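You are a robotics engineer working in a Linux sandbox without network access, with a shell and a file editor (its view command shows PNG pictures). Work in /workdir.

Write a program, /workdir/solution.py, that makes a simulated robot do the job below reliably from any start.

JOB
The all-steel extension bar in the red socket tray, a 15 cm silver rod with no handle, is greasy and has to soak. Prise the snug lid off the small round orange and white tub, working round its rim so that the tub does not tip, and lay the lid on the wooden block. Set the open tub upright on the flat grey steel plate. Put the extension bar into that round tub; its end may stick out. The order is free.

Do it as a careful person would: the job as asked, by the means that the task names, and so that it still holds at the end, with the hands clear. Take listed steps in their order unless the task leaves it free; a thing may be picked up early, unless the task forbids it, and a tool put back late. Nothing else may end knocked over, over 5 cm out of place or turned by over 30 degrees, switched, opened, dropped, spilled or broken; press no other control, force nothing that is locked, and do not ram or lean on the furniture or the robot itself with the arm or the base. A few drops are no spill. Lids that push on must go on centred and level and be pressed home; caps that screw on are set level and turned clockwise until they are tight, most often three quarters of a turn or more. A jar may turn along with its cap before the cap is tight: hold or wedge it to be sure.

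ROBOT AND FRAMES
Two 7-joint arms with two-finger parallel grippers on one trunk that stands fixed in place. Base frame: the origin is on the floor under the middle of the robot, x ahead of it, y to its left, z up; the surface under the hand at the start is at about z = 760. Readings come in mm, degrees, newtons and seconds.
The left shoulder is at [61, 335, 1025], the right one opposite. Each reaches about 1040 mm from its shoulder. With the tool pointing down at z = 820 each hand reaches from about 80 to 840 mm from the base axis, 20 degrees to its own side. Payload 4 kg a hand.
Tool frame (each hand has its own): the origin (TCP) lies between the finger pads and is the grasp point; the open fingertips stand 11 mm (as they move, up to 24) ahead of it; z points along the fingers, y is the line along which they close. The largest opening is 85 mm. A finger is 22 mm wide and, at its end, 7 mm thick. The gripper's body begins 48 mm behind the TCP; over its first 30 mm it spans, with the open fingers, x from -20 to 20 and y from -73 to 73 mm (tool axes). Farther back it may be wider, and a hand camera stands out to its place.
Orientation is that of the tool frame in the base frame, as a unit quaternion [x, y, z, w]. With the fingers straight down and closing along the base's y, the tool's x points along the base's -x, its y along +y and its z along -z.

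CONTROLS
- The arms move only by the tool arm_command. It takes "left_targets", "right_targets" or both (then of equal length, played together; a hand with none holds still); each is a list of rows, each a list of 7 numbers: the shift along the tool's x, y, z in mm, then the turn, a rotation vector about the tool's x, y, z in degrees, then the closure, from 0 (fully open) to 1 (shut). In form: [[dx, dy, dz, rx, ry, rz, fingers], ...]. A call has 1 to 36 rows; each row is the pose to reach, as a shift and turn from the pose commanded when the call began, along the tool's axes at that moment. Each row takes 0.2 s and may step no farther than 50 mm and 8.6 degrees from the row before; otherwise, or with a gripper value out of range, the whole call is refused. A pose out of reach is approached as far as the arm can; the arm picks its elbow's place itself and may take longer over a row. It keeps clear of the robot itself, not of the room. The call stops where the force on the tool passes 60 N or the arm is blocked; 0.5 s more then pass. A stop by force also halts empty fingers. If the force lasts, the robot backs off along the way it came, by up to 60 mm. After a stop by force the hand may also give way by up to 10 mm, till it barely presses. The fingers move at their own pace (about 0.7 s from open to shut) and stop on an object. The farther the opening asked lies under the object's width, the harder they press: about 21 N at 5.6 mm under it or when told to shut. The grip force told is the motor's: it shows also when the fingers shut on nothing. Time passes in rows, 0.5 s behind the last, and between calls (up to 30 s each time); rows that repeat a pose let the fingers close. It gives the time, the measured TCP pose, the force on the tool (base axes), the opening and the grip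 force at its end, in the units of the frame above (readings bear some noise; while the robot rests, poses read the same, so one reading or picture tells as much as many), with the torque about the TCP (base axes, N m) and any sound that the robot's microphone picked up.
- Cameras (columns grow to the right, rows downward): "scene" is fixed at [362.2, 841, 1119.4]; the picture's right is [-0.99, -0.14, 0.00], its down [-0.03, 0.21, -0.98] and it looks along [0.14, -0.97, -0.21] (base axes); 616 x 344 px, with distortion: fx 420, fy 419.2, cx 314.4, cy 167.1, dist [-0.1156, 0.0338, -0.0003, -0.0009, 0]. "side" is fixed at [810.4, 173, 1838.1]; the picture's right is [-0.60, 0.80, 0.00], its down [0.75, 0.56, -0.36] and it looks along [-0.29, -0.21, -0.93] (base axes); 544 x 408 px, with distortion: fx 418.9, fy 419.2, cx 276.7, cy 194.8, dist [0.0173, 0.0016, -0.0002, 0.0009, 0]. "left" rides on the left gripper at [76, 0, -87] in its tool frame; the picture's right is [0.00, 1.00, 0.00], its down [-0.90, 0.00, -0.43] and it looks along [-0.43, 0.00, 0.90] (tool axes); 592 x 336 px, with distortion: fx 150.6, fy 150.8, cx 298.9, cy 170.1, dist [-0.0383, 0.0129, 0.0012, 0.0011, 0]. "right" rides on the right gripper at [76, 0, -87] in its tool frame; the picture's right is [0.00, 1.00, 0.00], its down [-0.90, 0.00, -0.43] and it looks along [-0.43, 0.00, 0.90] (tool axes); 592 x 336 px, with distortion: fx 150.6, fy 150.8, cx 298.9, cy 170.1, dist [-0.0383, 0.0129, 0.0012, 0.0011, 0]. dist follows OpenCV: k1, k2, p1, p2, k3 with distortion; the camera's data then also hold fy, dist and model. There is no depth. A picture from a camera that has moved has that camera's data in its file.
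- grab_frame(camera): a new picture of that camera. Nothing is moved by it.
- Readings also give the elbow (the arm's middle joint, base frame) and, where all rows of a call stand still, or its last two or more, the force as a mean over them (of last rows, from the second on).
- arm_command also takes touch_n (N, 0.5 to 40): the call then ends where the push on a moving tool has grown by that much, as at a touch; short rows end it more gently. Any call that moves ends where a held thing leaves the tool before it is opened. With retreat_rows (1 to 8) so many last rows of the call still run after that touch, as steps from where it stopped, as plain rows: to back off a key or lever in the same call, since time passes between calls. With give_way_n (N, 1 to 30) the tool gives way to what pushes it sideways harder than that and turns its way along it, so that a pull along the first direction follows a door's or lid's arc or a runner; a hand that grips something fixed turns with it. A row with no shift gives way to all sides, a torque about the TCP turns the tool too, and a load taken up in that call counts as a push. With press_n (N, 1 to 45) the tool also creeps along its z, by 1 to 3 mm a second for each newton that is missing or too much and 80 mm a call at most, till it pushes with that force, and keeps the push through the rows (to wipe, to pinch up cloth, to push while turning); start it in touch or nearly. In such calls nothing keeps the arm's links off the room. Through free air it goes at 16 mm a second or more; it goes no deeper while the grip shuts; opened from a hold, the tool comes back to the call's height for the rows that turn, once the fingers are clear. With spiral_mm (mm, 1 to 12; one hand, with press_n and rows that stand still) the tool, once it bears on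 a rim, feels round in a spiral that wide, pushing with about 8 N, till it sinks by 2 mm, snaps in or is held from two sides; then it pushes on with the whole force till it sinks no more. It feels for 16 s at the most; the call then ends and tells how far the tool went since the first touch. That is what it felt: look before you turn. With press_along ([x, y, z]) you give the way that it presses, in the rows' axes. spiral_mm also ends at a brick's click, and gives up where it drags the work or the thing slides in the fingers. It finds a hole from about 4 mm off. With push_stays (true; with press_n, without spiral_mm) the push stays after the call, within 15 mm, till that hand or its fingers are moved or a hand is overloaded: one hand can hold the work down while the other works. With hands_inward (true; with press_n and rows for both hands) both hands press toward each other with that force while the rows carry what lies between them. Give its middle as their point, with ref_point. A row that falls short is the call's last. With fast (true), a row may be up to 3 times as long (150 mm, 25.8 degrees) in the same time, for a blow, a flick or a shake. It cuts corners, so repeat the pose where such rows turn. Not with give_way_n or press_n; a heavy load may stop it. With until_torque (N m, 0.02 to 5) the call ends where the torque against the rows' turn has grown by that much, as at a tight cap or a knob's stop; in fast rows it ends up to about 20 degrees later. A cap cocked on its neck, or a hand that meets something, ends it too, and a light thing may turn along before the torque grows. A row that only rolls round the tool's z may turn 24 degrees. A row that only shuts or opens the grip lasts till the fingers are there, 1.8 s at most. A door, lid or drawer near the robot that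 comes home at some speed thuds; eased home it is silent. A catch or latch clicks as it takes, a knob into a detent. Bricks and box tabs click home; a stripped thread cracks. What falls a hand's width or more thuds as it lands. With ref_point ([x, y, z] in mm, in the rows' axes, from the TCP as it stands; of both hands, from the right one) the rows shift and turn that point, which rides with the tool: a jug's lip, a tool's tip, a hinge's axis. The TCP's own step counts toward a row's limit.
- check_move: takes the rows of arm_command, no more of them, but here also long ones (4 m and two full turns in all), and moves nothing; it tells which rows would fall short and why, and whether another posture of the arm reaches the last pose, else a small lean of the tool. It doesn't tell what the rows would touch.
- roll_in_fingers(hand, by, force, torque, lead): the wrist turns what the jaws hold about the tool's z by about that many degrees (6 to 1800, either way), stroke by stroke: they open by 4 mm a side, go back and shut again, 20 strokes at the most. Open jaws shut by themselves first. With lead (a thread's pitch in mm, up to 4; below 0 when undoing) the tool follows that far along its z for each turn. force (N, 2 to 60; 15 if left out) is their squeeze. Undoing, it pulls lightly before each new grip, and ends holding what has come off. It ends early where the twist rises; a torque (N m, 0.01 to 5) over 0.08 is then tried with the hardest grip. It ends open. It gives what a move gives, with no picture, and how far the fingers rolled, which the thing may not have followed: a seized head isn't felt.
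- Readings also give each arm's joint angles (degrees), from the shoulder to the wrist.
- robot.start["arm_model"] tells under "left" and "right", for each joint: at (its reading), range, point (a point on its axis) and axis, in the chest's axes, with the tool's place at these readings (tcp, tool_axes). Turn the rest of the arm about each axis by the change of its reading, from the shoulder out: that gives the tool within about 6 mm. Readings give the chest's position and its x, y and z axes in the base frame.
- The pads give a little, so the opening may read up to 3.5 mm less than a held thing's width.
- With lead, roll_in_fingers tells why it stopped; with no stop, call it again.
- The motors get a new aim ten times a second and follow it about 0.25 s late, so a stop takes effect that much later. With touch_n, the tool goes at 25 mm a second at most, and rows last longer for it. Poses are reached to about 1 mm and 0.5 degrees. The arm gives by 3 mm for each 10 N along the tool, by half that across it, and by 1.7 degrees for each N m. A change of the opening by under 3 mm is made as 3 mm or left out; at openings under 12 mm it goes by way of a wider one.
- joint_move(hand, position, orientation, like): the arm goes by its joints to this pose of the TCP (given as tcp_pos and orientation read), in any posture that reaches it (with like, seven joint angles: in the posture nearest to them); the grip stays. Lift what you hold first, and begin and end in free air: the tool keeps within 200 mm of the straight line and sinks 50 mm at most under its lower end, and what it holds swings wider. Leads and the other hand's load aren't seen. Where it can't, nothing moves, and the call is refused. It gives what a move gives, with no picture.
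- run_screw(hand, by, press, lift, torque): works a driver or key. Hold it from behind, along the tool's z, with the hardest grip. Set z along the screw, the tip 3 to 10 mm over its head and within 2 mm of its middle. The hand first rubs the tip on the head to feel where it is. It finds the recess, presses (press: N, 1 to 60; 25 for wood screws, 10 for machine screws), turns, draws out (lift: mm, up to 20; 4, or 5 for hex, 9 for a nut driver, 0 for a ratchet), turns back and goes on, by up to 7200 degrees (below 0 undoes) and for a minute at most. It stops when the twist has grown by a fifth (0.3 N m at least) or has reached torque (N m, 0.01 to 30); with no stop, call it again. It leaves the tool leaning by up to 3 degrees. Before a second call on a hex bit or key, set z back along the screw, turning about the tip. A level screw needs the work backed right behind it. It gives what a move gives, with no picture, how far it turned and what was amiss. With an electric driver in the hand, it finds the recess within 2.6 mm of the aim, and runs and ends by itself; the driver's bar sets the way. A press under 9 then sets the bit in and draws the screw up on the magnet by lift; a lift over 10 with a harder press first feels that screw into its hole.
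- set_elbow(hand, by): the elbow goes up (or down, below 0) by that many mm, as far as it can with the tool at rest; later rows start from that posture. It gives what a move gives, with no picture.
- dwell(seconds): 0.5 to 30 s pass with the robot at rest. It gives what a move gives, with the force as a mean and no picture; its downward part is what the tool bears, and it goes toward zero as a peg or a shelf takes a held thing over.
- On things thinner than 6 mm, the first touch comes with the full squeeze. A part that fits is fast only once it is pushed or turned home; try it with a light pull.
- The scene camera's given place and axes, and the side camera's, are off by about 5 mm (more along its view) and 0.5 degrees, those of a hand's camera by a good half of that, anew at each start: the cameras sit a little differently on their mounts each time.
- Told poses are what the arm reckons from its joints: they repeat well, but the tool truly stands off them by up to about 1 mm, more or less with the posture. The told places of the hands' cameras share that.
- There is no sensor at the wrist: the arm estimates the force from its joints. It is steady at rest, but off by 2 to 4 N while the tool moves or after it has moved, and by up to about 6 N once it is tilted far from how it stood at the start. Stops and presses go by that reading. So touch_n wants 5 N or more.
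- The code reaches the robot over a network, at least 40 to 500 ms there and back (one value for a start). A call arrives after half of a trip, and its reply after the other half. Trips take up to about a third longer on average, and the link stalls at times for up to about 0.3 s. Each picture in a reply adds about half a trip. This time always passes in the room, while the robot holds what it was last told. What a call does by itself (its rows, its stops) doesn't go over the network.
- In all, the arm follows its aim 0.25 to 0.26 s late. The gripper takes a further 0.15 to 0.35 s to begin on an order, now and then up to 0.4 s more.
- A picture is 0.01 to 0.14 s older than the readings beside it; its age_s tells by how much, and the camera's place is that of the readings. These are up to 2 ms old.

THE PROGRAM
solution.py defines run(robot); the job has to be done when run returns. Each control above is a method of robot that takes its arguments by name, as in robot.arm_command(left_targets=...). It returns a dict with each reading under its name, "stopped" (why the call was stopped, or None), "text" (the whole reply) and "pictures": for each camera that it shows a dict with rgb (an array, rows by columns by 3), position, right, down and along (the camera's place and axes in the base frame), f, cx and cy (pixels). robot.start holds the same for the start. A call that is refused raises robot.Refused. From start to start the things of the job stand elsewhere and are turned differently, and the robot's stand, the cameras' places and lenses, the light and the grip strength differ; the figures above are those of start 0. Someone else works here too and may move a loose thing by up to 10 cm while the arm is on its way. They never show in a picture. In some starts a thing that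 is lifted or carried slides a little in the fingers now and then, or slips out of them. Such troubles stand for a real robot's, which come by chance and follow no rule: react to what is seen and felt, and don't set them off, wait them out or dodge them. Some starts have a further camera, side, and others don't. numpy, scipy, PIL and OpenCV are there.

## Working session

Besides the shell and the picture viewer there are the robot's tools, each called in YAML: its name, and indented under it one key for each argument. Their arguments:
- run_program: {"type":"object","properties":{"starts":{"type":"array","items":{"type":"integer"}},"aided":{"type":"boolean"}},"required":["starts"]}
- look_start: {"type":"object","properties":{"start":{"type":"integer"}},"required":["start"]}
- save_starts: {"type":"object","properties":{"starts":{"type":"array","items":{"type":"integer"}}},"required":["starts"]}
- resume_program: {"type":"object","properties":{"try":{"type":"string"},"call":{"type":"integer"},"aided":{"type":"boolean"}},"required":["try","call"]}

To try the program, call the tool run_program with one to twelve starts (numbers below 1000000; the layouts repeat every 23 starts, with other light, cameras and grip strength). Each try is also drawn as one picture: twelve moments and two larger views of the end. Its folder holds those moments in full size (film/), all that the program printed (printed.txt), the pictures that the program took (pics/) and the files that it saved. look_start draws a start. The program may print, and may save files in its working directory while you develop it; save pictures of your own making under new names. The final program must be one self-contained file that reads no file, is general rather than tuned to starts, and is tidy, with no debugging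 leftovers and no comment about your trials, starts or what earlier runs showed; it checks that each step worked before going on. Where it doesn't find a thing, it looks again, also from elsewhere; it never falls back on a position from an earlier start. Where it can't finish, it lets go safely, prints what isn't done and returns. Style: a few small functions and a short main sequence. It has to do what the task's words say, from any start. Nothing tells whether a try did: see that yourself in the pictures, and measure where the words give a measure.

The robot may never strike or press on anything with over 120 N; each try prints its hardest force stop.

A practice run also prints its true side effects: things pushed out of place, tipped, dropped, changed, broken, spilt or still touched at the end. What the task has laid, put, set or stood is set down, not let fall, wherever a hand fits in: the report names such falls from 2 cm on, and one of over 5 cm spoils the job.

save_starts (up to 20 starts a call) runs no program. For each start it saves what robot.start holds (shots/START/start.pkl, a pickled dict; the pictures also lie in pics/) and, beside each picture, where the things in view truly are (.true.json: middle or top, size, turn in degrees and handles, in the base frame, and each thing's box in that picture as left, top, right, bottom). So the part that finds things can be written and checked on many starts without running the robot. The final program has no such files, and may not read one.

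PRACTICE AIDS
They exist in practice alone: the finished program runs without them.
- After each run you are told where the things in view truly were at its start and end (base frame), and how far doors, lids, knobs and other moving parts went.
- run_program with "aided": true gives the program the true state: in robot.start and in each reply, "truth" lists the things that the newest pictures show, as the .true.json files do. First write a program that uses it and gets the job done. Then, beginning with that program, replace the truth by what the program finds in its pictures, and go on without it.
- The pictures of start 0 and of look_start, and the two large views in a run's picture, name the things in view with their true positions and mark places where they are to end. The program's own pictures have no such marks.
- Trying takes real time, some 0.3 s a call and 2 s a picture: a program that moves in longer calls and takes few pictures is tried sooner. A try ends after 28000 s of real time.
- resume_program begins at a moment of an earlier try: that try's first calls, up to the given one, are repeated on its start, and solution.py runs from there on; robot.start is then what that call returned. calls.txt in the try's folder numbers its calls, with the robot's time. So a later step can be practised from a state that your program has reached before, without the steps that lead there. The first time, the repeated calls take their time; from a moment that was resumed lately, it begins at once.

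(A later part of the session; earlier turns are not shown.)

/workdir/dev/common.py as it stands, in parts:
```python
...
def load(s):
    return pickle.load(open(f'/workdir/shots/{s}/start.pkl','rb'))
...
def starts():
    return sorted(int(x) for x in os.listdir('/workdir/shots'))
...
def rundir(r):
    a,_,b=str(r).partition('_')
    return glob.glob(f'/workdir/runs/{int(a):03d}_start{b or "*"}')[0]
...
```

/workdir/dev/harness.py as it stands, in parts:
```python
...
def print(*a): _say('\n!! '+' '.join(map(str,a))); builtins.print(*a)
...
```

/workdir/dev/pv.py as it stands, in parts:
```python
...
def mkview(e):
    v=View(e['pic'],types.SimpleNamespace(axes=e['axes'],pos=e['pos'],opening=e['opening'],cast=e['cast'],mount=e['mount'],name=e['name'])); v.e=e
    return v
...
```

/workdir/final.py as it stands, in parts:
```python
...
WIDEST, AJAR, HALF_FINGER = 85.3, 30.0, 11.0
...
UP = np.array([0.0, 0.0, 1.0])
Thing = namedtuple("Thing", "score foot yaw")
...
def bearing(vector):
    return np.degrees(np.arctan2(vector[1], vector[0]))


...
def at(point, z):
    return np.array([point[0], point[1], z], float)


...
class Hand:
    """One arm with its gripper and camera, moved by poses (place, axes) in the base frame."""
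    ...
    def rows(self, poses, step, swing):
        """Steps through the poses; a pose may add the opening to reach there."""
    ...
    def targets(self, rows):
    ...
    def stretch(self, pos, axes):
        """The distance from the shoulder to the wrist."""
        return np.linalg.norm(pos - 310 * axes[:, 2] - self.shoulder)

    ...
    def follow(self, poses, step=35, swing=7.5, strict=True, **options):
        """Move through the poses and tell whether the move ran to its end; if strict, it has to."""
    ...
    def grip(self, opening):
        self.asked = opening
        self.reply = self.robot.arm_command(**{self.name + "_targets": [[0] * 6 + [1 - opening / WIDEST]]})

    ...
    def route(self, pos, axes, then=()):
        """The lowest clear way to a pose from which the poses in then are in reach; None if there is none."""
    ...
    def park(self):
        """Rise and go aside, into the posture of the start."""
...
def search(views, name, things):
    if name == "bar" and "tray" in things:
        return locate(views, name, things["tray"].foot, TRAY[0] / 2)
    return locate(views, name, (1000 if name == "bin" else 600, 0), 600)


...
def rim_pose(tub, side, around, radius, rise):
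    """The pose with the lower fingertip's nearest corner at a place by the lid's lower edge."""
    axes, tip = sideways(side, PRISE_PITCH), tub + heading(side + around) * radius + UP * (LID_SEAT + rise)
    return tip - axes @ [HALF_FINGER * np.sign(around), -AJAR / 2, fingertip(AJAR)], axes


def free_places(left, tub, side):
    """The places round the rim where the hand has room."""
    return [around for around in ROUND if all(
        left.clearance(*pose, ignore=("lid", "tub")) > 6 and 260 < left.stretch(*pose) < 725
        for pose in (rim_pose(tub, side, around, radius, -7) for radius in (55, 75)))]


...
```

run_program:
  starts: [3,7,9,23,26,28,29,31,32,34,46,48]
  aided: true

```text
start 3: the program ran to its end; ended at 281 s after 141 calls; force stops 0; side effects: none; picture: runs/022_start3/film.png
truly, at the start (base frame, mm): lid middle [610.0, 249.0, 848.0], turned -146.0 degrees; oak bench block middle [704.0, 399.0, 790.0], turned 52.0 degrees; hand cleaner tub middle [610.0, 249.0, 805.0], turned -146.0 degrees; surface plate middle [335.0, -6.0, 777.0], turned -11.0 degrees; extension bar middle [749.0, -226.0, 773.0], turned 135.0 degrees; drive socket middle [627.0, -137.0, 786.0], turned 45.0 degrees; drive socket middle [623.0, -183.0, 786.0], turned 45.0 degrees; drive socket middle [619.0, -230.0, 786.0], turned 45.0 degrees; drive socket middle [691.0, -200.0, 785.0], turned 45.0 degrees; drive socket middle [687.0, -247.0, 785.0], turned 45.0 degrees
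truly, at the end (base frame, mm): lid middle [706.0, 399.0, 825.0], turned -37.0 degrees; oak bench block middle [704.0, 399.0, 790.0], turned 52.0 degrees; hand cleaner tub middle [336.0, -7.0, 839.0], turned -146.0 degrees; surface plate middle [335.0, -6.0, 777.0], turned -11.0 degrees; extension bar middle [328.0, 3.0, 857.0], turned 122.0 degrees
Done.

start 7: the program ran to its end; ended at 300 s after 154 calls; force stops 0; side effects: none; picture: runs/022_start7/film.png
truly, at the start (base frame, mm): lid middle [523.0, 237.0, 848.0], turned 112.0 degrees; oak bench block middle [758.0, 300.0, 790.0], turned 48.0 degrees; hand cleaner tub middle [523.0, 237.0, 805.0], turned 112.0 degrees; surface plate middle [438.0, 38.0, 777.0], turned -30.0 degrees; extension bar middle [749.0, -226.0, 773.0], turned 135.0 degrees; drive socket middle [627.0, -137.0, 786.0], turned 45.0 degrees; drive socket middle [623.0, -183.0, 786.0], turned 45.0 degrees; drive socket middle [619.0, -230.0, 786.0], turned 45.0 degrees; drive socket middle [691.0, -200.0, 785.0], turned 45.0 degrees
truly, at the end (base frame, mm): lid middle [760.0, 299.0, 825.0], turned -126.0 degrees; oak bench block middle [758.0, 300.0, 790.0], turned 48.0 degrees; hand cleaner tub middle [439.0, 36.0, 839.0], turned 114.0 degrees; surface plate middle [438.0, 38.0, 777.0], turned -30.0 degrees; extension bar middle [427.0, 58.0, 862.0], turned 120.0 degrees
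Done.

start 9: the program ran to its end; ended at 243 s after 149 calls; force stops 0; side effects: none; picture: runs/022_start9/film.png
truly, at the start (base frame, mm): lid middle [545.0, 200.0, 848.0], turned 155.0 degrees; oak bench block middle [692.0, 302.0, 790.0], turned -24.0 degrees; hand cleaner tub middle [545.0, 200.0, 805.0], turned 155.0 degrees; surface plate middle [344.0, 1.0, 777.0], turned -173.0 degrees; extension bar middle [749.0, -226.0, 773.0], turned 135.0 degrees; drive socket middle [627.0, -137.0, 786.0], turned 45.0 degrees; drive socket middle [623.0, -183.0, 786.0], turned 45.0 degrees; drive socket middle [619.0, -230.0, 786.0], turned 45.0 degrees; drive socket middle [691.0, -200.0, 785.0], turned 45.0 degrees; drive socket middle [687.0, -247.0, 785.0], turned 45.0 degrees
truly, at the end (base frame, mm): lid middle [692.0, 301.0, 825.0], turned 164.0 degrees; oak bench block middle [692.0, 302.0, 790.0], turned -24.0 degrees; hand cleaner tub middle [344.0, 3.0, 839.0], turned 156.0 degrees; surface plate middle [344.0, 1.0, 777.0], turned -173.0 degrees; extension bar middle [331.0, 28.0, 864.0], turned 119.0 degrees
Done.

start 23: the program ran to its end; ended at 245 s after 148 calls; force stops 0; side effects: none; picture: runs/022_start23/film.png
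truly, at the start (base frame, mm): lid middle [497.0, 119.0, 848.0], turned -132.0 degrees; oak bench block middle [675.0, 235.0, 790.0], turned 32.0 degrees; hand cleaner tub middle [497.0, 119.0, 805.0], turned -132.0 degrees; surface plate middle [360.0, -59.0, 777.0], turned -104.0 degrees; extension bar middle [749.0, -226.0, 773.0], turned 135.0 degrees; drive socket middle [627.0, -137.0, 786.0], turned 45.0 degrees; drive socket middle [623.0, -183.0, 786.0], turned 45.0 degrees; drive socket middle [619.0, -230.0, 786.0], turned 45.0 degrees; drive socket middle [691.0, -200.0, 785.0], turned 45.0 degrees; drive socket middle [687.0, -247.0, 785.0], turned 45.0 degrees; drive socket middle [682.0, -294.0, 784.0], turned 45.0 degrees; socket tray middle [735.0, -212.0, 782.0], turned 45.0 degrees; drive socket middle [754.0, -264.0, 784.0], turned 45.0 degrees
truly, at the end (base frame, mm): lid middle [673.0, 235.0, 825.0], turned -54.0 degrees; oak bench block middle [675.0, 235.0, 790.0], turned 32.0 degrees; hand cleaner tub middle [360.0, -59.0, 839.0], turned -131.0 degrees; surface plate middle [360.0, -59.0, 777.0], turned -104.0 degrees; extension bar middle [348.0, -40.0, 861.0], turned 119.0 degrees
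Done.

start 26: the program ran to its end; ended at 431 s after 278 calls; force stops 0; side effects: none; picture: runs/022_start26/film.png
truly, at the start (base frame, mm): lid middle [610.0, 249.0, 848.0], turned -146.0 degrees; oak bench block middle [704.0, 399.0, 790.0], turned 52.0 degrees; hand cleaner tub middle [610.0, 249.0, 805.0], turned -146.0 degrees; surface plate middle [335.0, -6.0, 777.0], turned -11.0 degrees; extension bar middle [749.0, -226.0, 773.0], turned 135.0 degrees; drive socket middle [627.0, -137.0, 786.0], turned 45.0 degrees; drive socket middle [623.0, -183.0, 786.0], turned 45.0 degrees; drive socket middle [619.0, -230.0, 786.0], turned 45.0 degrees
truly, at the end (base frame, mm): lid middle [702.0, 400.0, 825.0], turned -37.0 degrees; oak bench block middle [704.0, 399.0, 790.0], turned 52.0 degrees; hand cleaner tub middle [590.0, 253.0, 805.0], turned -156.0 degrees; surface plate middle [335.0, -6.0, 777.0], turned -11.0 degrees; extension bar middle [749.0, -226.0, 773.0], turned 135.0 degrees
Setback: the left hand cannot reach the plate
Setback: the left hand cannot reach the plate
Setback: the left hand cannot reach the plate
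Setback: the left hand cannot reach the plate
Setback: the left hand cannot reach the plate
Setback: the left hand cannot reach the plate
Not done: the tub on the plate, the bar in the tub

start 28: the program ran to its end; ended at 297 s after 169 calls; force stops 0; side effects: none; picture: runs/022_start28/film.png
truly, at the start (base frame, mm): lid middle [624.0, 148.0, 848.0], turned 67.0 degrees; oak bench block middle [727.0, 346.0, 790.0], turned -28.0 degrees; hand cleaner tub middle [624.0, 148.0, 805.0], turned 67.0 degrees; surface plate middle [344.0, -66.0, 777.0], turned -134.0 degrees; extension bar middle [749.0, -297.0, 773.0], turned 135.0 degrees
truly, at the end (base frame, mm): lid middle [725.0, 350.0, 825.0], turned 96.0 degrees; oak bench block middle [727.0, 346.0, 790.0], turned -28.0 degrees; hand cleaner tub middle [341.0, -62.0, 839.0], turned 66.0 degrees; surface plate middle [344.0, -66.0, 777.0], turned -134.0 degrees; extension bar middle [324.0, -42.0, 863.0], turned 121.0 degrees
Setback: the right hand was stopped (stopped in row 8 (right hand): the held thing left the tool; the commanded pose is now the measured one)
Done.

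start 29: the program ran to its end; ended at 272 s after 149 calls; force stops 0; side effects: none; picture: runs/022_start29/film.png
truly, at the start (base frame, mm): lid middle [520.0, 147.0, 848.0], turned 62.0 degrees; oak bench block middle [682.0, 254.0, 790.0], turned -23.0 degrees; hand cleaner tub middle [520.0, 147.0, 805.0], turned 62.0 degrees; surface plate middle [359.0, 52.0, 777.0], turned -134.0 degrees; extension bar middle [785.0, -191.0, 773.0], turned 135.0 degrees; drive socket middle [658.0, -148.0, 786.0], turned 45.0 degrees; drive socket middle [654.0, -195.0, 786.0], turned 45.0 degrees; drive socket middle [663.0, -101.0, 786.0], turned 45.0 degrees; drive socket middle [726.0, -165.0, 785.0], turned 45.0 degrees; drive socket middle [722.0, -212.0, 785.0], turned 45.0 degrees; drive socket middle [718.0, -258.0, 784.0], turned 45.0 degrees
truly, at the end (base frame, mm): lid middle [683.0, 254.0, 825.0], turned 81.0 degrees; oak bench block middle [682.0, 254.0, 790.0], turned -23.0 degrees; hand cleaner tub middle [359.0, 53.0, 839.0], turned 61.0 degrees; surface plate middle [359.0, 52.0, 777.0], turned -134.0 degrees; extension bar middle [345.0, 77.0, 864.0], turned 119.0 degrees
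Done.

start 31: the program ran to its end; ended at 251 s after 164 calls; force stops 0; side effects: none; picture: runs/022_start31/film.png
truly, at the start (base frame, mm): lid middle [534.0, 131.0, 848.0], turned 67.0 degrees; oak bench block middle [665.0, 348.0, 790.0], turned -6.0 degrees; hand cleaner tub middle [534.0, 131.0, 805.0], turned 67.0 degrees; surface plate middle [352.0, 20.0, 777.0], turned -145.0 degrees; extension bar middle [785.0, -191.0, 773.0], turned 135.0 degrees
truly, at the end (base frame, mm): lid middle [661.0, 352.0, 825.0], turned 116.0 degrees; oak bench block middle [665.0, 348.0, 790.0], turned -6.0 degrees; hand cleaner tub middle [351.0, 22.0, 839.0], turned 66.0 degrees; surface plate middle [352.0, 20.0, 777.0], turned -145.0 degrees; extension bar middle [336.0, 44.0, 864.0], turned 120.0 degrees
Done.

start 32: the program ran to its end; ended at 283 s after 152 calls; force stops 0; side effects: none; picture: runs/022_start32/film.png
truly, at the start (base frame, mm): lid middle [545.0, 200.0, 848.0], turned 155.0 degrees; oak bench block middle [692.0, 302.0, 790.0], turned -24.0 degrees; hand cleaner tub middle [545.0, 200.0, 805.0], turned 155.0 degrees; surface plate middle [344.0, 1.0, 777.0], turned -173.0 degrees; extension bar middle [749.0, -226.0, 773.0], turned 135.0 degrees; drive socket middle [627.0, -137.0, 786.0], turned 45.0 degrees; drive socket middle [623.0, -183.0, 786.0], turned 45.0 degrees; drive socket middle [619.0, -230.0, 786.0], turned 45.0 degrees; drive socket middle [691.0, -200.0, 785.0], turned 45.0 degrees; drive socket middle [687.0, -247.0, 785.0], turned 45.0 degrees; drive socket middle [682.0, -294.0, 784.0], turned 45.0 degrees; socket tray middle [735.0, -212.0, 782.0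], turned 45.0 degrees; drive socket middle [754.0, -264.0, 784.0], turned 45.0 degrees
truly, at the end (base frame, mm): lid middle [692.0, 305.0, 825.0], turned 164.0 degrees; oak bench block middle [692.0, 302.0, 790.0], turned -24.0 degrees; hand cleaner tub middle [342.0, 3.0, 839.0], turned 155.0 degrees; surface plate middle [344.0, 1.0, 777.0], turned -173.0 degrees; extension bar middle [329.0, 25.0, 863.0], turned 120.0 degrees
Done.

start 34: the program ran to its end; ended at 301 s after 204 calls; force stops 0; side effects: none; picture: runs/022_start34/film.png
truly, at the start (base frame, mm): lid middle [462.0, 74.0, 848.0], turned 42.0 degrees; oak bench block middle [689.0, 361.0, 790.0], turned 118.0 degrees; hand cleaner tub middle [462.0, 74.0, 805.0], turned 42.0 degrees; surface plate middle [351.0, -119.0, 777.0], turned 135.0 degrees; extension bar middle [714.0, -262.0, 773.0], turned 135.0 degrees; drive socket middle [592.0, -172.0, 786.0], turned 45.0 degrees; drive socket middle [588.0, -218.0, 786.0], turned 45.0 degrees; drive socket middle [583.0, -265.0, 786.0], turned 45.0 degrees; drive socket middle [655.0, -235.0, 785.0], turned 45.0 degrees; drive socket middle [651.0, -282.0, 785.0], turned 45.0 degrees; drive socket middle [647.0, -329.0, 784.0], turned 45.0 degrees; socket tray middle [700.0, -247.0, 782.0], turned 45.0 degrees
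truly, at the end (base frame, mm): lid middle [689.0, 361.0, 825.0], turned 95.0 degrees; oak bench block middle [689.0, 361.0, 790.0], turned 119.0 degrees; hand cleaner tub middle [353.0, -118.0, 839.0], turned 43.0 degrees; surface plate middle [351.0, -119.0, 777.0], turned 135.0 degrees; extension bar middle [339.0, -97.0, 863.0], turned 120.0 degrees
Setback: the tub did not come down level
Setback: the tub did not come down level
Done.

start 46: the program ran to its end; ended at 420 s after 231 calls; force stops 0; side effects: none; picture: runs/022_start46/film.png
truly, at the start (base frame, mm): lid middle [497.0, 119.0, 848.0], turned -132.0 degrees; oak bench block middle [675.0, 235.0, 790.0], turned 32.0 degrees; hand cleaner tub middle [497.0, 119.0, 805.0], turned -132.0 degrees; surface plate middle [360.0, -59.0, 777.0], turned -104.0 degrees; extension bar middle [749.0, -226.0, 773.0], turned 135.0 degrees; drive socket middle [627.0, -137.0, 786.0], turned 45.0 degrees; drive socket middle [623.0, -183.0, 786.0], turned 45.0 degrees; drive socket middle [619.0, -230.0, 786.0], turned 45.0 degrees; drive socket middle [691.0, -200.0, 785.0], turned 45.0 degrees; drive socket middle [687.0, -247.0, 785.0], turned 45.0 degrees; drive socket middle [682.0, -294.0, 784.0], turned 45.0 degrees
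truly, at the end (base frame, mm): lid middle [680.0, 241.0, 825.0], turned -51.0 degrees; oak bench block middle [675.0, 235.0, 790.0], turned 32.0 degrees; hand cleaner tub middle [361.0, -60.0, 839.0], turned -126.0 degrees; surface plate middle [360.0, -59.0, 777.0], turned -104.0 degrees; extension bar middle [345.0, -33.0, 865.0], turned 118.0 degrees
Setback: the left hand was stopped (stopped in row 5 (left hand): the held thing left the tool; the commanded pose is now the measured one)
Setback: the left hand was stopped (stopped in row 6 (left hand): the held thing left the tool; the commanded pose is now the measured one)
Setback: the tub did not come down level
Setback: the right hand was stopped (stopped in row 8 (right hand): the held thing left the tool; the commanded pose is now the measured one)
Done.

start 48: the program ran to its end; ended at 385 s after 266 calls; force stops 0; side effects: none; picture: runs/022_start48/film.png
truly, at the start (base frame, mm): lid middle [304.0, -48.0, 848.0], turned 106.0 degrees; oak bench block middle [320.0, 288.0, 790.0], turned 28.0 degrees; hand cleaner tub middle [304.0, -48.0, 805.0], turned 106.0 degrees; surface plate middle [333.0, -267.0, 777.0], turned -86.0 degrees; extension bar middle [790.0, -130.0, 773.0], turned -180.0 degrees; castor wheel middle [610.0, 220.0, 816.0], turned 89.0 degrees; grey tub middle [760.0, 220.0, 840.0], turned 90.0 degrees; drive socket middle [640.0, -153.0, 786.0], turned 90.0 degrees
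truly, at the end (base frame, mm): lid middle [304.0, -48.0, 848.0], turned 106.0 degrees; oak bench block middle [320.0, 288.0, 790.0], turned 28.0 degrees; hand cleaner tub middle [304.0, -48.0, 805.0], turned 106.0 degrees; surface plate middle [333.0, -267.0, 777.0], turned -86.0 degrees; extension bar middle [790.0, -130.0, 773.0], turned -180.0 degrees
Setback: the left hand cannot reach the lid's edge
Setback: the left hand cannot reach the lid's edge
Setback: the left hand cannot reach the lid's edge
Setback: the left hand cannot reach the lid's edge
Setback: the left hand cannot reach the lid's edge
Setback: the left hand cannot reach the lid's edge
Not done: the lid on the block, the tub on the plate, the bar in the tub
```

```bash
cd /workdir && cat > dev/l1.sh <<'EOF'
#!/bin/bash
# l1.sh RUN START [from-pattern] [maxchars]
d=/workdir/runs/$(printf %03d $1)_start$2; sed -n "/${3:-.}/,\$p" $d/lines.txt | tr '\n' ' ' | sed 's/  */ /g; s/0\.\([0-9][0-9]\)(/\1(/g; s/stopped in row \([0-9]*\) ([a-z]* hand):/r\1/g; s/; the commanded pose is now the measured one//g' | head -c ${4:-1600}; echo
EOF
chmod +x dev/l1.sh; dev/l1.sh 22 46 pinch_lid 2800; echo; dev/l1.sh 22 28 pick_bar 900; echo; dev/l1.sh 22 34 grip_wall 1100; echo; dev/l1.sh 22 26 grip_wall 400; head -8 runs/022_start26/short.txt; echo; dev/l1.sh 22 48 . 500; head -20 runs/022_start48/short.txt
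```

```text
<pinch_lid #68 132s> {lid 498,118,861 t15} {lid 498,115,888 t19} op 9.1 <lay_lid #75 151s> {lid 695,239,891 t44} block14:82(0,0) {lid 695,240,864 t44} block15:83(2,1) {lid 680,241,825 t0} lid16:80(1,-1^60) <tub_to_plate #84 174s> tub17:94(0,-1^0) plate18:66(0,0) <grip_wall #90 182s> tub19:91(0,-1^0) tub20:73(-1,0^0) op 4.9 <set_tub #98 196s> {tub 480,67,805 t0} [stop#100 r5 the held thing left the tool; ] !! Setback: the left hand was stopped (r5 the held thing left the tool) <tub_to_plate #101 199s> tub21:95(1,-1^0) tub22:94(0,-1^0) plate23:65(0,0) <grip_wall #110 209s> tub24:92(1,-1^0) tub25:75(1,-2^0) {tub 476,68,821 t5} op 4.2 <set_tub #118 223s> {tub 411,71,805 t0} [stop#120 r6 the held thing left the tool; ] !! Setback: the left hand was stopped (r6 the held thing left the tool) <tub_to_plate #121 227s> tub26:83(-2,-2^0) tub27:94(-1,-1^0) plate28:65(-1,-1) <grip_wall #130 237s> tub29:91(0,0^0) tub30:73(-1,0^0) op 5.3 <set_tub #138 249s> {tub 413,51,839 t15} plate31:70(-1,0) {tub 363,-65,845 t8} plate32:32(-97,35) {tub 360,-60,839 t1} [stop#145 r12 the force on the tool changed] !! Setback: the tub did not come down level {tub 417,60,825 t17} {tub 413,69,805 t0} [stop#148 r5 the force on the tool changed ] <tub_to_plate #150 270s> tub33:94(-1,-1^0) plate34:65(-1,-1) <grip_wall #156 276s> tub35:91(0,0^0) tub36:73(-1,0^0) {tub 414,64,820 t5} op 5.3 <set_tub #164 288s> {tub 411,57,864 t5} plate37:72(-1,-1) {tub 363,-63,866 t5} plate38:31(-94,37) {tub 361,-61,840 t2} <tub_to_plate #173 306s> tub39:94(-2,-1^34) <bar_to_tub #176 309s> tub40:92(-2,-1^34) bar42:78(0,-2) <pick_bar #185 336s> bar43:74(3,-4) bar44:79(8,-11) overhang 73 {bar 741,-217,773 t40} [stop#196 r8 the held thing left the tool;] !! Setback: the right hand was stopped (r8 the held thing left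 the tool) <bar_to_tub #198 360s> tub46:92(-2,-1^34) bar48:78(0,-3) <pick_bar #205 370s> bar49:73(3,-5) bar50:84(9,-12) overhang 63 {bar 740,-217,844 t39} overhang 75 op 10.6 <dip_bar #217 390s> {bar 422,-124,950 t38} tub53:78(-3,0^34) {bar 343,-32,982 t62} {bar 344,-33,874 t62} [stop#223 r24 the force on the tool change] {bar 345,-33,865 t66} <bar_to_tub #225 409s> tub54:90(-2,-2^34) !! Done. calls 231 checks 52 

<pick_bar #123 225s> bar28:77(1,-1) bar29:83(4,-5) overhang 73 {bar 742,-290,773 t8} [stop#134 r8 the held thing left the tool;] !! Setback: the right hand was stopped (r8 the held thing left the tool) {bar 742,-290,773 t11} <bar_to_tub #136 246s> tub31:92(-4,-1^34) bar33:83(0,1) <pick_bar #143 254s> bar34:77(0,-1) bar35:84(4,-4) overhang 73 {bar 741,-290,844 t10} overhang 73 op 10.7 <dip_bar #155 271s> {bar 403,-130,948 t12} tub38:87(-4,1^34) {bar 324,-42,969 t56} {bar 324,-43,865 t55} [stop#161 r23 the force on the tool change] <bar_to_tub #163 288s> tub39:90(-3,-2^34) !! Done. calls 169 checks 38 

<grip_wall #90 145s> tub19:92(-1,0^0) tub20:76(-1,0^0) {tub 465,67,821 t5} op 4.0 <set_tub #100 163s> {tub 421,-10,864 t5} plate21:68(-1,0) {tub 355,-121,858 t5} plate22:32(-20,-90) {tub 353,-118,840 t2} [stop#107 r16 the force on the tool changed] !! Setback: the tub did not come down level {tub 466,68,819 t6} {tub 465,70,806 t2} [stop#110 r7 the force on the tool changed ] <tub_to_plate #112 183s> tub23:94(-2,-1^0) plate24:67(1,2) <grip_wall #118 187s> tub25:91(0,0^0) tub26:75(-1,1^0) {tub 465,66,807 t3} op 3.5 <set_tub #126 197s> {tub 427,-17,841 t17} plate27:68(-1,1) {tub 358,-125,846 t10} plate28:28(-110,55) {tub 354,-118,839 t1} [stop#133 r14 the force on the tool changed] !! Setback: the tub did not come down level {tub 467,63,808 t4} {tub 466,67,805 t0} [stop#136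 r4 the force on the tool changed ] <tub_to_plate #138 213s> tub29:94(-2,-1^0) plate30:67(1,3) <grip_wall #144 218s> tub31:91(-2,0^0) tub32:75(-2,0^0) {tub 467,62,821 t5} op 3.5 <set_tub #152 228s> {tub 423,-9,864 t5} plate33:68(-1,1) {tub 355,-121,865 t5} plate34:33(-20,-90) {tub 354,-119,840 t2} <tub_to_plate #161 2

<grip_wall #87 155s> tub19:90(0,-2^0) tub20:75(0,-1^0) {tub 604,251,819 t5} op 4.7 <set_tub #102 187s> {tub 427,84,864 t5} plate21:68(0,-2) !! Setback: the left hand cannot reach the plate {tub 605,250,831 t5} {tub 607,249,806 t2} <tub_to_plate #111 204s> tub22:94(-1,-1^0) plate23:66(0,-2) <grip_wall #120 212s> tub24:89(1,-2^0) tub25:76(1,-2^0) {tub 601,251,819 t5} op 4.7 <set_tub #135 233s> {tub 
35 left hand would fall short: row 7, 8 (row 7: joint 1 at its end (1 is at the shoulder); short by 5.0 mm and 3.0 degrees; no clear posture reaches the last pose from here; it does with the tool turned 
36 left hand would fall short: row 12, 13, 14 (row 12: joint 7 at its end (1 is at the shoulder); short by 13.0 mm and 12.0 degrees; no clear posture reaches the last pose from here; it does with the too
82 left hand would fall short: row 3, 4 (row 3: joint 1 at its end (1 is at the shoulder); short by 72.0 mm and 0.0 degrees; another posture of the arm reaches the last pose)
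83 left hand would fall short: row 3, 4 (row 3: joint 1 at its end (1 is at the shoulder); short by 148.0 mm and 16.0 degrees; another posture of the arm reaches the last pose)
84 left hand would fall short: row 7, 8, 9, 10, 11, 12, 13, 14 (row 7: joint 1, 7 at its end (1 is at the shoulder); short by 38.0 mm and 27.0 degrees; another posture of the arm reaches the last pose)
89 left hand would fall short: row 8, 9 (row 8: joint 1 at its end (1 is at the shoulder); short by 41.0 mm and 0.0 degrees; another posture of the arm reaches the last pose)
90 left hand would fall short: row 8, 9 (row 8: joint 1 at its end (1 is at the shoulder); short by 128.0 mm and 0.0 degrees; another posture of the arm reaches the last pose)
91 left hand would fall short: row 8, 9 (row 8: joint 1 at its end (1 is at the shoulder); short by 95.0 mm and 0.0 degrees; another posture of the arm reaches the last pose)

lid3:73(-3,0^83) block3:84(-4,-1) plate3:50(-5,-3) tray3:80(-10,2) bin3:77(-5,2) bar3:54(-2,1) lid4:86(-2,-2^83) <calibrate #11 22s> lid5:88(-4,3^83) lid6:94(-2,5^83) lid7:87(-2,-2^83) lid8:82(1,-2^83) lid9:86(2,0^83) lid10:88(1,2^83) cal err [-0.5 -0. ] L[-1.1 2. 0.2] R[-4.5 -2. 0.2] block11:91(-1,-1) <flank #37 69s> !! Setback: the left hand cannot reach the lid's edge lid12:86(-1,-1^83) <calibrate #54 85s> lid13:87(-1,0^83) lid14:93(0,0^83) lid15:86(-1,-1^83) lid16:82(0,0^83) lid17:86(-1,0^83
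39 left hand would fall short: row 5, 6, 7, 8 (row 5: the arm would meet the robot's body; short by 88.0 mm and 29.0 degrees; no clear posture reaches the last pose from here; it does with the tool turne
40 left hand would fall short: row 11, 12, 13, 14, 15, 16 (row 11: the arm would meet the robot's body; short by 35.0 mm and 30.0 degrees; no clear posture reaches the last pose from here; it does with t
41 left hand would fall short: row 4, 5, 6, 7, 8 (row 4: the arm would meet the robot's body; short by 8.0 mm and 2.0 degrees; no clear posture reaches the last pose from here; it does with the tool turn
42 left hand would fall short: row 10, 11, 12, 13, 14, 15, 16 (row 10: the arm would meet the robot's body; short by 15.0 mm and 13.0 degrees; another posture of the arm reaches the last pose)
43 left hand would fall short: row 4, 5, 6, 7, 8 (row 4: the arm would meet the robot's body; short by 14.0 mm and 4.0 degrees; another posture of the arm reaches the last pose)
46 left hand would fall short: row 12, 13, 14, 15, 16 (row 12: the arm would meet the robot's body; short by 30.0 mm and 19.0 degrees; no clear posture reaches the last pose from here; it does with the t
47 left hand would fall short: row 7, 8, 9, 10 (row 7: the arm would meet the robot's body; short by 87.0 mm and 24.0 degrees; no clear posture reaches the last pose from here; it does with the tool turn
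48 left hand would fall short: row 10, 11, 12, 13, 14, 15, 16 (row 10: the arm would meet the robot's body; short by 4.0 mm and 2.0 degrees; no clear posture reaches the last pose from here; it does with
49 left hand would fall short: row 6, 7, 8, 9, 10 (row 6: the arm would meet the robot's body; short by 57.0 mm and 14.0 degrees; no clear posture reaches the last pose from here; it does with the tool t
50 left hand would fall short: row 10, 11, 12, 13, 14, 15, 16 (row 10: the arm would meet the robot's body; short by 33.0 mm and 19.0 degrees; another posture of the arm reaches the last pose)
51 left hand would fall short: row 4, 5, 6, 7, 8 (row 4: the arm would meet the robot's body; short by 39.0 mm and 9.0 degrees; another posture of the arm reaches the last pose)
82 left hand would fall short: row 5, 6, 7, 8 (row 5: the arm would meet the robot's body; short by 88.0 mm and 29.0 degrees; no clear posture reaches the last pose from here; it does with the tool turne
83 left hand would fall short: row 11, 12, 13, 14, 15, 16 (row 11: the arm would meet the robot's body; short by 34.0 mm and 30.0 degrees; no clear posture reaches the last pose from here; it does with t
84 left hand would fall short: row 4, 5, 6, 7, 8 (row 4: the arm would meet the robot's body; short by 8.0 mm and 2.0 degrees; no clear posture reaches the last pose from here; it does with the tool turn
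85 left hand would fall short: row 10, 11, 12, 13, 14, 15, 16 (row 10: the arm would meet the robot's body; short by 13.0 mm and 11.0 degrees; another posture of the arm reaches the last pose)
86 left hand would fall short: row 4, 5, 6, 7, 8 (row 4: the arm would meet the robot's body; short by 14.0 mm and 4.0 degrees; another posture of the arm reaches the last pose)
89 left hand would fall short: row 12, 13, 14, 15, 16 (row 12: the arm would meet the robot's body; short by 26.0 mm and 17.0 degrees; no clear posture reaches the last pose from here; it does with the t
90 left hand would fall short: row 7, 8, 9, 10 (row 7: the arm would meet the robot's body; short by 72.0 mm and 20.0 degrees; no clear posture reaches the last pose from here; it does with the tool turn
91 left hand would fall short: row 11, 12, 13, 14, 15, 16 (row 11: the arm would meet the robot's body; short by 45.0 mm and 25.0 degrees; no clear posture reaches the last pose from here; it does with t
92 left hand would fall short: row 6, 7, 8, 9, 10 (row 6: the arm would meet the robot's body; short by 57.0 mm and 14.0 degrees; no clear posture reaches the last pose from here; it does with the tool t
```

```bash
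cd /workdir && cat dev/kin.py; python - <<'EOF'
import sys; sys.path.insert(0,'dev')
from common import *
print(starts())
s=load(0); m=s['arm_model']
for h in ('left','right'):
    for k,v in m[h].items(): print(h,k,np.round(v,2).tolist())
for n in starts():
    s=load(n); print(n,s['chest position'],np.round(s['chest axes'][0],3),s['left_joint angles'])
EOF
sed -n 36,56p runs/022_start48/calls.txt | cut -c1-200; sed -n 1,4p runs/022_start48/short.txt
```

```text
class Kin:
    def __init__(s,start,h):
        m=start['arm_model'][h]; s.at=np.array(m['at']); s.rng=np.array(m['range']); o=np.array(start['chest position'])
        s.pt=np.array(m['point'])+o; s.ax=np.array(m['axis']); s.ax/=np.linalg.norm(s.ax,axis=1)[:,None]
        s.tcp=np.array(m['tcp'])+o; s.R=Rot.from_matrix(np.array(m['tool_axes']).T).as_matrix()
    def fk(s,q):
        R=np.eye(3); t=np.zeros(3); P=[];A=[]
        Rs=Rot.from_rotvec(s.ax*np.radians(q-s.at)[:,None]).as_matrix()
        for i in range(7):
            P.append(R@s.pt[i]+t); A.append(R@s.ax[i])
            t=R@(s.pt[i]-Rs[i]@s.pt[i])+t; R=R@Rs[i]
        return R@s.tcp+t,R@s.R,np.array(P),np.array(A)
    def ik(s,p,R,q,it=60,margin=3):
        q=np.array(q,float)
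        for _ in range(it):
            pp,RR,P,A=s.fk(q)
            e=np.r_[(p-pp)/300,Rot.from_matrix(R@RR.T).as_rotvec()]
            if np.linalg.norm(e)<1e-3: return q,True
            J=np.vstack([np.cross(A,pp-P).T/300,A.T])
            e=e*min(1,0.4/np.linalg.norm(e))
            dq=J.T@np.linalg.solve(J@J.T+1e-3*np.eye(6),e)
            qn=q+np.degrees(dq); hit=(qn<s.rng[:,0]+margin)|(qn>s.rng[:,1]-margin)
            if hit.any():
                J[:,hit]=0; dq=J.T@np.linalg.solve(J@J.T+1e-3*np.eye(6),e)
            q=np.clip(q+np.degrees(dq),s.rng[:,0]+margin,s.rng[:,1]-margin)
        return q,False
    def track(s,q,p,R):
        p0,R0,_,_=s.fk(q); rv=Rot.from_matrix(R0.T@R).as_rotvec()
        n=int(max(np.linalg.norm(p-p0)/40,np.degrees(np.linalg.norm(rv))/8))+1
        for k in range(1,n+1):
            q,ok=s.ik(p0+(p-p0)*k/n,R0@Rot.from_rotvec(rv*k/n).as_matrix(),q,20)
            if not ok: return q,False
        return q,True
[0, 1, 2, 3, 4, 5, 6, 7, 8, 9, 10, 11, 23, 24, 25, 26, 27, 28, 29, 30, 31, 32, 33, 34, 48, 49, 51, 53, 55, 57, 71, 94]
left at [12.74, 4.76, -22.09, 81.07, 1.82, 94.5, 145.37]
left range [[-175.0, 175.0], [-126.0, 126.0], [-175.0, 175.0], [2.0, 145.0], [-175.0, 175.0], [-117.0, 117.0], [-175.0, 175.0]]
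left point [[60.0, 330.0, -128.4], [61.2, 335.2, 0.0], [79.6, 337.6, 209.7], [93.0, 328.5, 419.5], [260.4, 205.3, 436.1], [347.2, 145.1, 444.4], [347.2, 145.0, 277.0]]
left axis [[0.0, 0.0, -1.0], [0.22, 0.98, 0.0], [0.08, -0.02, 1.0], [0.57, 0.82, -0.03], [0.82, -0.57, 0.08], [0.57, 0.82, 0.0], [0.0, 0.0, -1.0]]
36 69.1 s arm_command
37 69.5 s grab_frame
38 71.9 s arm_command
39 72.5 s check_move
40 72.9 s check_move
41 73.3 s check_move
42 73.8 s check_move
43 74.2 s check_move
44 76.2 s arm_command
45 78.4 s joint_move
46 78.7 s check_move
47 79.1 s check_move
48 79.5 s check_move
49 79.9 s check_move
50 80.2 s check_move
51 80.7 s check_move
52 81.2 s check_move
53 85.7 s arm_command
54 86.1 s grab_frame
55 88.4 s arm_command
56 91.9 s joint_move
39 left hand would fall short: row 5, 6, 7, 8 (row 5: the arm would meet the robot's body; short by 88.0 mm and 29.0 degrees; no clear posture reaches the last pose from here; it does with the tool turne
40 left hand would fall short: row 11, 12, 13, 14, 15, 16 (row 11: the arm would meet the robot's body; short by 35.0 mm and 30.0 degrees; no clear posture reaches the last pose from here; it does with t
41 left hand would fall short: row 4, 5, 6, 7, 8 (row 4: the arm would meet the robot's body; short by 8.0 mm and 2.0 degrees; no clear posture reaches the last pose from here; it does with the tool turn
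42 left hand would fall short: row 10, 11, 12, 13, 14, 15, 16 (row 10: the arm would meet the robot's body; short by 15.0 mm and 13.0 degrees; another posture of the arm reaches the last pose)Traceback (most recent call last):
  File "<stdin>", line 6, in <module>
    return _wrapfunc(a, 'round', decimals=decimals, out=out)
    return _wrapit(obj, method, *args, **kwds)
    result = getattr(arr, method)(*args, **kwds)
numpy._core._exceptions._UFuncOutputCastingError: Cannot cast ufunc 'multiply' output from dtype('float64') to dtype('bool') with casting rule 'same_kind'
```

```bash
cd /workdir && cat final.py > solution.py && cat >> solution.py <<'EOF'

def run(robot):
    things = {}
    left, right = hands = Hand(robot, "left", things), Hand(robot, "right", things)
    print(robot.start["chest position"], robot.start["arm_model"]["left"]["point"][:2])
    T={t['name']:t for t in robot.start['truth']}
    tub=np.array([304.,-48,760])
    right.park(); left.park(); left.grip(AJAR)
    print(left.reply['left_joint angles'], left.reply['left_elbow'])
    for side in range(30,121,10):
        for name,poses in (('a',[rim_pose(tub, side, 0, 85, -7)]),):
            p,ax=poses[0]
            t=robot.check_move(**left.targets(left.rows([(at(p,1000),ax)]+poses,300,31)))['text']
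            print(side,name,int(left.stretch(p,ax)),t[:330].replace('left hand would fall short: ',''))
    p,ax=rim_pose(tub, 70, 0, 85, -7)
    for z in (1100,1050,1000,960,920):
        left.follow([(at(p,z),ax)],strict=False); print(z,left.reply['stopped'],left.pos,left.reply['left_joint angles'], left.reply['left_elbow'])
EOF
```

```text
(no output)
```

run_program:
  starts: [48,2]
  aided: true

```text
start 48: the program ran to its end; ended at 23 s after 20 calls; force stops 0; side effects: none; picture: runs/023_start48/film.png
truly, at the start (base frame, mm): lid middle [304.0, -48.0, 848.0], turned 106.0 degrees; oak bench block middle [320.0, 288.0, 790.0], turned 28.0 degrees; hand cleaner tub middle [304.0, -48.0, 805.0], turned 106.0 degrees; surface plate middle [333.0, -267.0, 777.0], turned -86.0 degrees; extension bar middle [790.0, -130.0, 773.0], turned -180.0 degrees; castor wheel middle [610.0, 220.0, 816.0], turned 89.0 degrees; grey tub middle [760.0, 220.0, 840.0], turned 90.0 degrees; drive socket middle [640.0, -153.0, 786.0], turned 90.0 degrees
truly, at the end (base frame, mm): lid middle [304.0, -48.0, 848.0], turned 106.0 degrees; oak bench block middle [320.0, 288.0, 790.0], turned 28.0 degrees; hand cleaner tub middle [304.0, -48.0, 805.0], turned 106.0 degrees; surface plate middle [333.0, -267.0, 777.0], turned -86.0 degrees; extension bar middle [790.0, -130.0, 773.0], turned -180.0 degrees; castor wheel middle [610.0, 220.0, 816.0], turned 89.0 degrees; drive socket middle [640.0, -153.0, 786.0], turned 90.0 degrees; drive socket middle [670.0, -189.0, 786.0], turned 90.0 degrees
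[0.1, -0.1, 1024.8] [[60.0, 330.0, -128.4], [60.4, 335.4, 0.0]]
[-30.9, -3.2, -15.2, 88.5, -0.9, 94.4, 175.6] [35.9, 322.0, 1445.1]
30 a 619 every row is in reach
40 a 566 every row is in reach
50 a 509 every row is in reach
60 a 449 every row is in reach
70 a 385 every row is in reach
80 a 320 every row is in reach
90 a 253 every row is in reach
100 a 188 row 6, 7 (row 6: joint 4 at its end (1 is at the shoulder); short by 29.0 mm and 13.0 degrees; no clear posture reaches the last pose from here; it does with the tool turned by [-11.0, 1.0, -10.0] degrees about the base axes)
110 a 129 row 4, 5, 6, 7 (row 4: joint 4 at its end (1 is at the shoulder); short by 52.0 mm and 23.0 degrees; no clear posture reaches the last pose from here; it does with the tool turned by [-22.0, -1.0, -20.0] degrees about the base axes)
120 a 92 row 4, 5, 6, 7 (row 4: joint 4 at its end (1 is at the shoulder); short by 41.0 mm and 17.0 degrees; no clear posture reaches the last pose from here; it does with the tool turned by [-22.0, -5.0, -20.0] degrees about the base axes)
1100 None [ 340.3   48.  1100.2] [-3.4, 22.2, -5.2, 112.6, -63.2, 88.9, 47.1] [217.9, 345.0, 1414.0]
1050 None [ 339.1   49.2 1050.1] [-3.4, 27.6, -5.3, 116.1, -63.0, 84.5, 54.9] [254.0, 346.9, 1398.1]
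1000 None [ 338.8   48.8 1000.4] [-3.2, 33.7, -5.3, 118.4, -63.4, 79.9, 62.4] [292.8, 348.0, 1375.0]
960 None [340.   48.8 959.6] [-2.6, 39.8, -4.1, 119.7, -65.0, 77.4, 69.2] [327.9, 346.9, 1347.9]
920 None [339.1  48.8 920.4] [-2.5, 45.7, -4.3, 119.6, -65.5, 74.7, 74.6] [359.9, 348.9, 1319.1]

start 2: the program ran to its end; ended at 19 s after 20 calls; force stops 0; side effects: none; picture: runs/023_start2/film.png
truly, at the start (base frame, mm): lid middle [304.0, -48.0, 848.0], turned 106.0 degrees; oak bench block middle [320.0, 288.0, 790.0], turned 28.0 degrees; hand cleaner tub middle [304.0, -48.0, 805.0], turned 106.0 degrees; surface plate middle [333.0, -267.0, 777.0], turned -86.0 degrees; extension bar middle [790.0, -130.0, 773.0], turned -180.0 degrees; castor wheel middle [610.0, 220.0, 816.0], turned 89.0 degrees; drive socket middle [640.0, -153.0, 786.0], turned 90.0 degrees; grey tub middle [760.0, 220.0, 840.0], turned 90.0 degrees
truly, at the end (base frame, mm): lid middle [304.0, -48.0, 848.0], turned 106.0 degrees; oak bench block middle [320.0, 288.0, 790.0], turned 28.0 degrees; hand cleaner tub middle [304.0, -48.0, 805.0], turned 106.0 degrees; surface plate middle [333.0, -267.0, 777.0], turned -86.0 degrees; extension bar middle [790.0, -130.0, 773.0], turned -180.0 degrees; castor wheel middle [610.0, 220.0, 816.0], turned 89.0 degrees; drive socket middle [640.0, -153.0, 786.0], turned 90.0 degrees; drive socket middle [670.0, -189.0, 786.0], turned 90.0 degrees
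[-0.0, 0.2, 1025.0] [[60.0, 330.0, -128.4], [61.0, 335.3, 0.0]]
[-21.2, -3.3, -6.3, 88.8, -0.4, 94.4, 174.8] [34.9, 326.1, 1445.0]
30 a 619 every row is in reach
40 a 566 every row is in reach
50 a 509 every row is in reach
60 a 449 every row is in reach
70 a 385 every row is in reach
80 a 320 every row is in reach
90 a 253 every row is in reach
100 a 188 row 6, 7 (row 6: joint 4 at its end (1 is at the shoulder); short by 30.0 mm and 13.0 degrees; no clear posture reaches the last pose from here; it does with the tool turned by [-11.0, 1.0, -10.0] degrees about the base axes)
110 a 129 row 4, 5, 6, 7 (row 4: joint 4, 7 at its end (1 is at the shoulder); short by 50.0 mm and 23.0 degrees; no clear posture reaches the last pose from here; it does with the tool turned by [-22.0, -1.0, -20.0] degrees about the base axes)
120 a 92 row 4, 5, 6, 7 (row 4: joint 4 at its end (1 is at the shoulder); short by 40.0 mm and 17.0 degrees; no clear posture reaches the last pose from here; it does with the tool turned by [-22.0, -5.0, -20.0] degrees about the base axes)
1100 None [ 340.2   48.8 1100.1] [1.0, 21.8, 0.6, 112.6, -63.7, 90.8, 47.3] [215.9, 333.1, 1415.9]
1050 None [ 339.7   48.6 1049.2] [0.5, 27.7, 0.2, 116.5, -64.3, 86.7, 56.7] [256.2, 333.9, 1396.9]
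1000 None [ 338.7   48.9 1000. ] [1.5, 33.5, 1.3, 118.7, -64.8, 83.0, 63.9] [292.0, 329.0, 1376.0]
960 None [339.9  48.9 960.6] [1.1, 39.5, 0.8, 119.5, -65.7, 80.3, 70.0] [327.9, 330.0, 1350.0]
920 None [339.5  48.5 919.5] [0.7, 45.5, 0.3, 119.9, -67.0, 77.4, 76.5] [360.1, 332.0, 1320.0]
```

```bash
cd /workdir && cat > solution.py <<'EOF'
def run(robot):
    for k in ('left','right'): print(k,robot.start[k+'_joint angles'],robot.start[k+'_elbow'],robot.start[k+'_tcp_pos'])
EOF
sed -n 8,36p runs/022_start48/calls.txt | tr '\n' ';'
```

```text
8 19.2 s joint_move;9 19.6 s check_move;10 22.8 s arm_command;11 23.2 s grab_frame;12 25.6 s arm_command;13 29.3 s joint_move;14 29.6 s check_move;15 33.3 s arm_command;16 33.6 s grab_frame;17 34.2 s check_move;18 36.7 s arm_command;19 37.0 s grab_frame;20 39.2 s arm_command;21 42.7 s joint_move;22 43.1 s check_move;23 47.6 s arm_command;24 48.1 s grab_frame;25 48.7 s check_move;26 51.6 s arm_command;27 52.0 s grab_frame;28 52.5 s check_move;29 55.7 s arm_command;30 56.1 s grab_frame;31 56.7 s check_move;32 60.0 s arm_command;33 60.4 s grab_frame;34 61.1 s check_move;35 65.1 s arm_command;36 69.1 s arm_command;
```

resume_program:
  try: "022_start48"
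  call: 45

```text
start 48: the program ran to its end; ended at 79 s after 0 calls; force stops 0; side effects: none; picture: runs/024_start48/film.png
truly, at the start (base frame, mm): lid middle [304.0, -48.0, 848.0], turned 106.0 degrees; oak bench block middle [320.0, 288.0, 790.0], turned 28.0 degrees; hand cleaner tub middle [304.0, -48.0, 805.0], turned 106.0 degrees; surface plate middle [333.0, -267.0, 777.0], turned -86.0 degrees; extension bar middle [790.0, -130.0, 773.0], turned -180.0 degrees; castor wheel middle [610.0, 220.0, 816.0], turned 89.0 degrees; grey tub middle [760.0, 220.0, 840.0], turned 90.0 degrees; drive socket middle [640.0, -153.0, 786.0], turned 90.0 degrees
truly, at the end (base frame, mm): lid middle [304.0, -48.0, 848.0], turned 106.0 degrees; oak bench block middle [320.0, 288.0, 790.0], turned 28.0 degrees; hand cleaner tub middle [304.0, -48.0, 805.0], turned 106.0 degrees; surface plate middle [333.0, -267.0, 777.0], turned -86.0 degrees; extension bar middle [790.0, -130.0, 773.0], turned -180.0 degrees
left [-30.3, -3.3, -14.6, 88.5, -0.9, 94.4, 175.9] [34.9, 321.8, 1444.9] [339.9, 400.2, 1160.6]
right [97.4, -36.8, 57.3, 90.1, 31.9, 108.8, 125.1] [100.1, -573.8, 1365.1] [340.1, -400.1, 1159.9]
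```

```bash
cd /workdir && cat final.py > solution.py && cat >> solution.py <<'EOF'

def run(robot):
    things = {}
    left, right = hands = Hand(robot, "left", things), Hand(robot, "right", things)
    tub=np.array([304.,-48,760])
    things.update(tub=Thing(1,tub,0),lid=Thing(1,tub+UP*83,0),block=Thing(1,np.array([320.,288,760]),28),plate=Thing(1,np.array([333.,-267,760]),-86),
                  tray=Thing(1,np.array([770.,-130,760]),90),bin=Thing(1,np.array([760.,220,760]),0))
    right.park(); left.park(); left.grip(AJAR)
    print({side: len(free_places(left, tub, side)) for side in range(20, 120, 10)})
    old=left.reaches
    def reaches(poses):
        t=robot.check_move(**left.targets(left.rows(poses,300,31)))['text']
        print([ (np.round(p[0]).astype(int).tolist(),int(bearing(p[1][:,0])),int(left.stretch(*p[:2]))) for p in poses], t[:130].replace('left hand would fall short: ',''))
        return old(poses)
    left.reaches=reaches
    for side in (80,70):
        left.route(*rim_pose(tub, side, 0, 85, -7),[rim_pose(tub, side, 0, 55, -7), rim_pose(tub, side, 0, 38, 55)])
EOF
python - <<'EOF'
import sys; sys.path.insert(0,'/workdir/dev')
from pv import *
for r in ('22_48','21_25'):
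    log=pickle.load(open(rundir(r)+'/log2.pkl','rb')); V=[mkview(e) for e in log[:4]]
    for n in ('bin','tray','block','plate'):
        f=search(V,n,{}); print(r,n,f.foot.round(),f.yaw)
    print({k:(t['centre'],t['yaw'],t['size']) for k,t in log[-1]['T'].items() if k in('grey tub','socket tray')})
EOF
```

```text
22_48 bin [755. 222. 760.] 0.625
22_48 tray [ 760. -128.  760.] 0.0
22_48 block [316. 287. 760.] 28.125
22_48 plate [ 328. -270.  760.] 91.875
{'grey tub': ([760.0, 220.0, 840.0], 90.0, [340.0, 500.0, 160.0]), 'socket tray': ([770.0, -130.0, 782.0], 90.0, [240.0, 480.0, 45.0])}
21_25 bin [766. 224. 760.] 0.0
21_25 tray [ 768. -130.  760.] 0.0
21_25 block [321. 289. 760.] 27.1875
21_25 plate [ 332. -268.  760.] 91.875
{'socket tray': ([770.0, -130.0, 782.0], 90.0, [240.0, 480.0, 45.0]), 'grey tub': ([760.0, 220.0, 840.0], 90.0, [340.0, 500.0, 160.0])}
```

run_program:
  starts: [48]
  aided: true

```text
start 48: the program ran to its end; ended at 11 s after 9 calls; force stops 0; side effects: none; picture: runs/025_start48/film.png
truly, at the start (base frame, mm): lid middle [304.0, -48.0, 848.0], turned 106.0 degrees; oak bench block middle [320.0, 288.0, 790.0], turned 28.0 degrees; hand cleaner tub middle [304.0, -48.0, 805.0], turned 106.0 degrees; surface plate middle [333.0, -267.0, 777.0], turned -86.0 degrees; extension bar middle [790.0, -130.0, 773.0], turned -180.0 degrees; castor wheel middle [610.0, 220.0, 816.0], turned 89.0 degrees; grey tub middle [760.0, 220.0, 840.0], turned 90.0 degrees; drive socket middle [640.0, -153.0, 786.0], turned 90.0 degrees
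truly, at the end (base frame, mm): lid middle [304.0, -48.0, 848.0], turned 106.0 degrees; oak bench block middle [320.0, 288.0, 790.0], turned 28.0 degrees; hand cleaner tub middle [304.0, -48.0, 805.0], turned 106.0 degrees; surface plate middle [333.0, -267.0, 777.0], turned -86.0 degrees; extension bar middle [790.0, -130.0, 773.0], turned -180.0 degrees
{20: 0, 30: 0, 40: 0, 50: 0, 60: 1, 70: 3, 80: 3, 90: 2, 100: 1, 110: 0}
[([340, 400, 1160], -160, 529), ([337, 343, 1117], -135, 493), ([334, 285, 1074], -110, 450), ([331, 227, 1031], -81, 402), ([328, 169, 988], -48, 356), ([325, 111, 946], -23, 322), ([322, 53, 903], -10, 313), ([322, 53, 858], -10, 320), ([317, 24, 858], -10, 315), ([314, 7, 920], -10, 306)] every row is in reach
[([340, 400, 1160], -160, 529), ([339, 342, 1120], -137, 503), ([339, 283, 1079], -113, 471), ([339, 225, 1039], -85, 435), ([339, 166, 998], -55, 403), ([339, 107, 958], -32, 381), ([339, 49, 918], -20, 379), ([339, 49, 858], -20, 385), ([329, 20, 858], -20, 377), ([323, 5, 920], -20, 366)] every row is in reach
```

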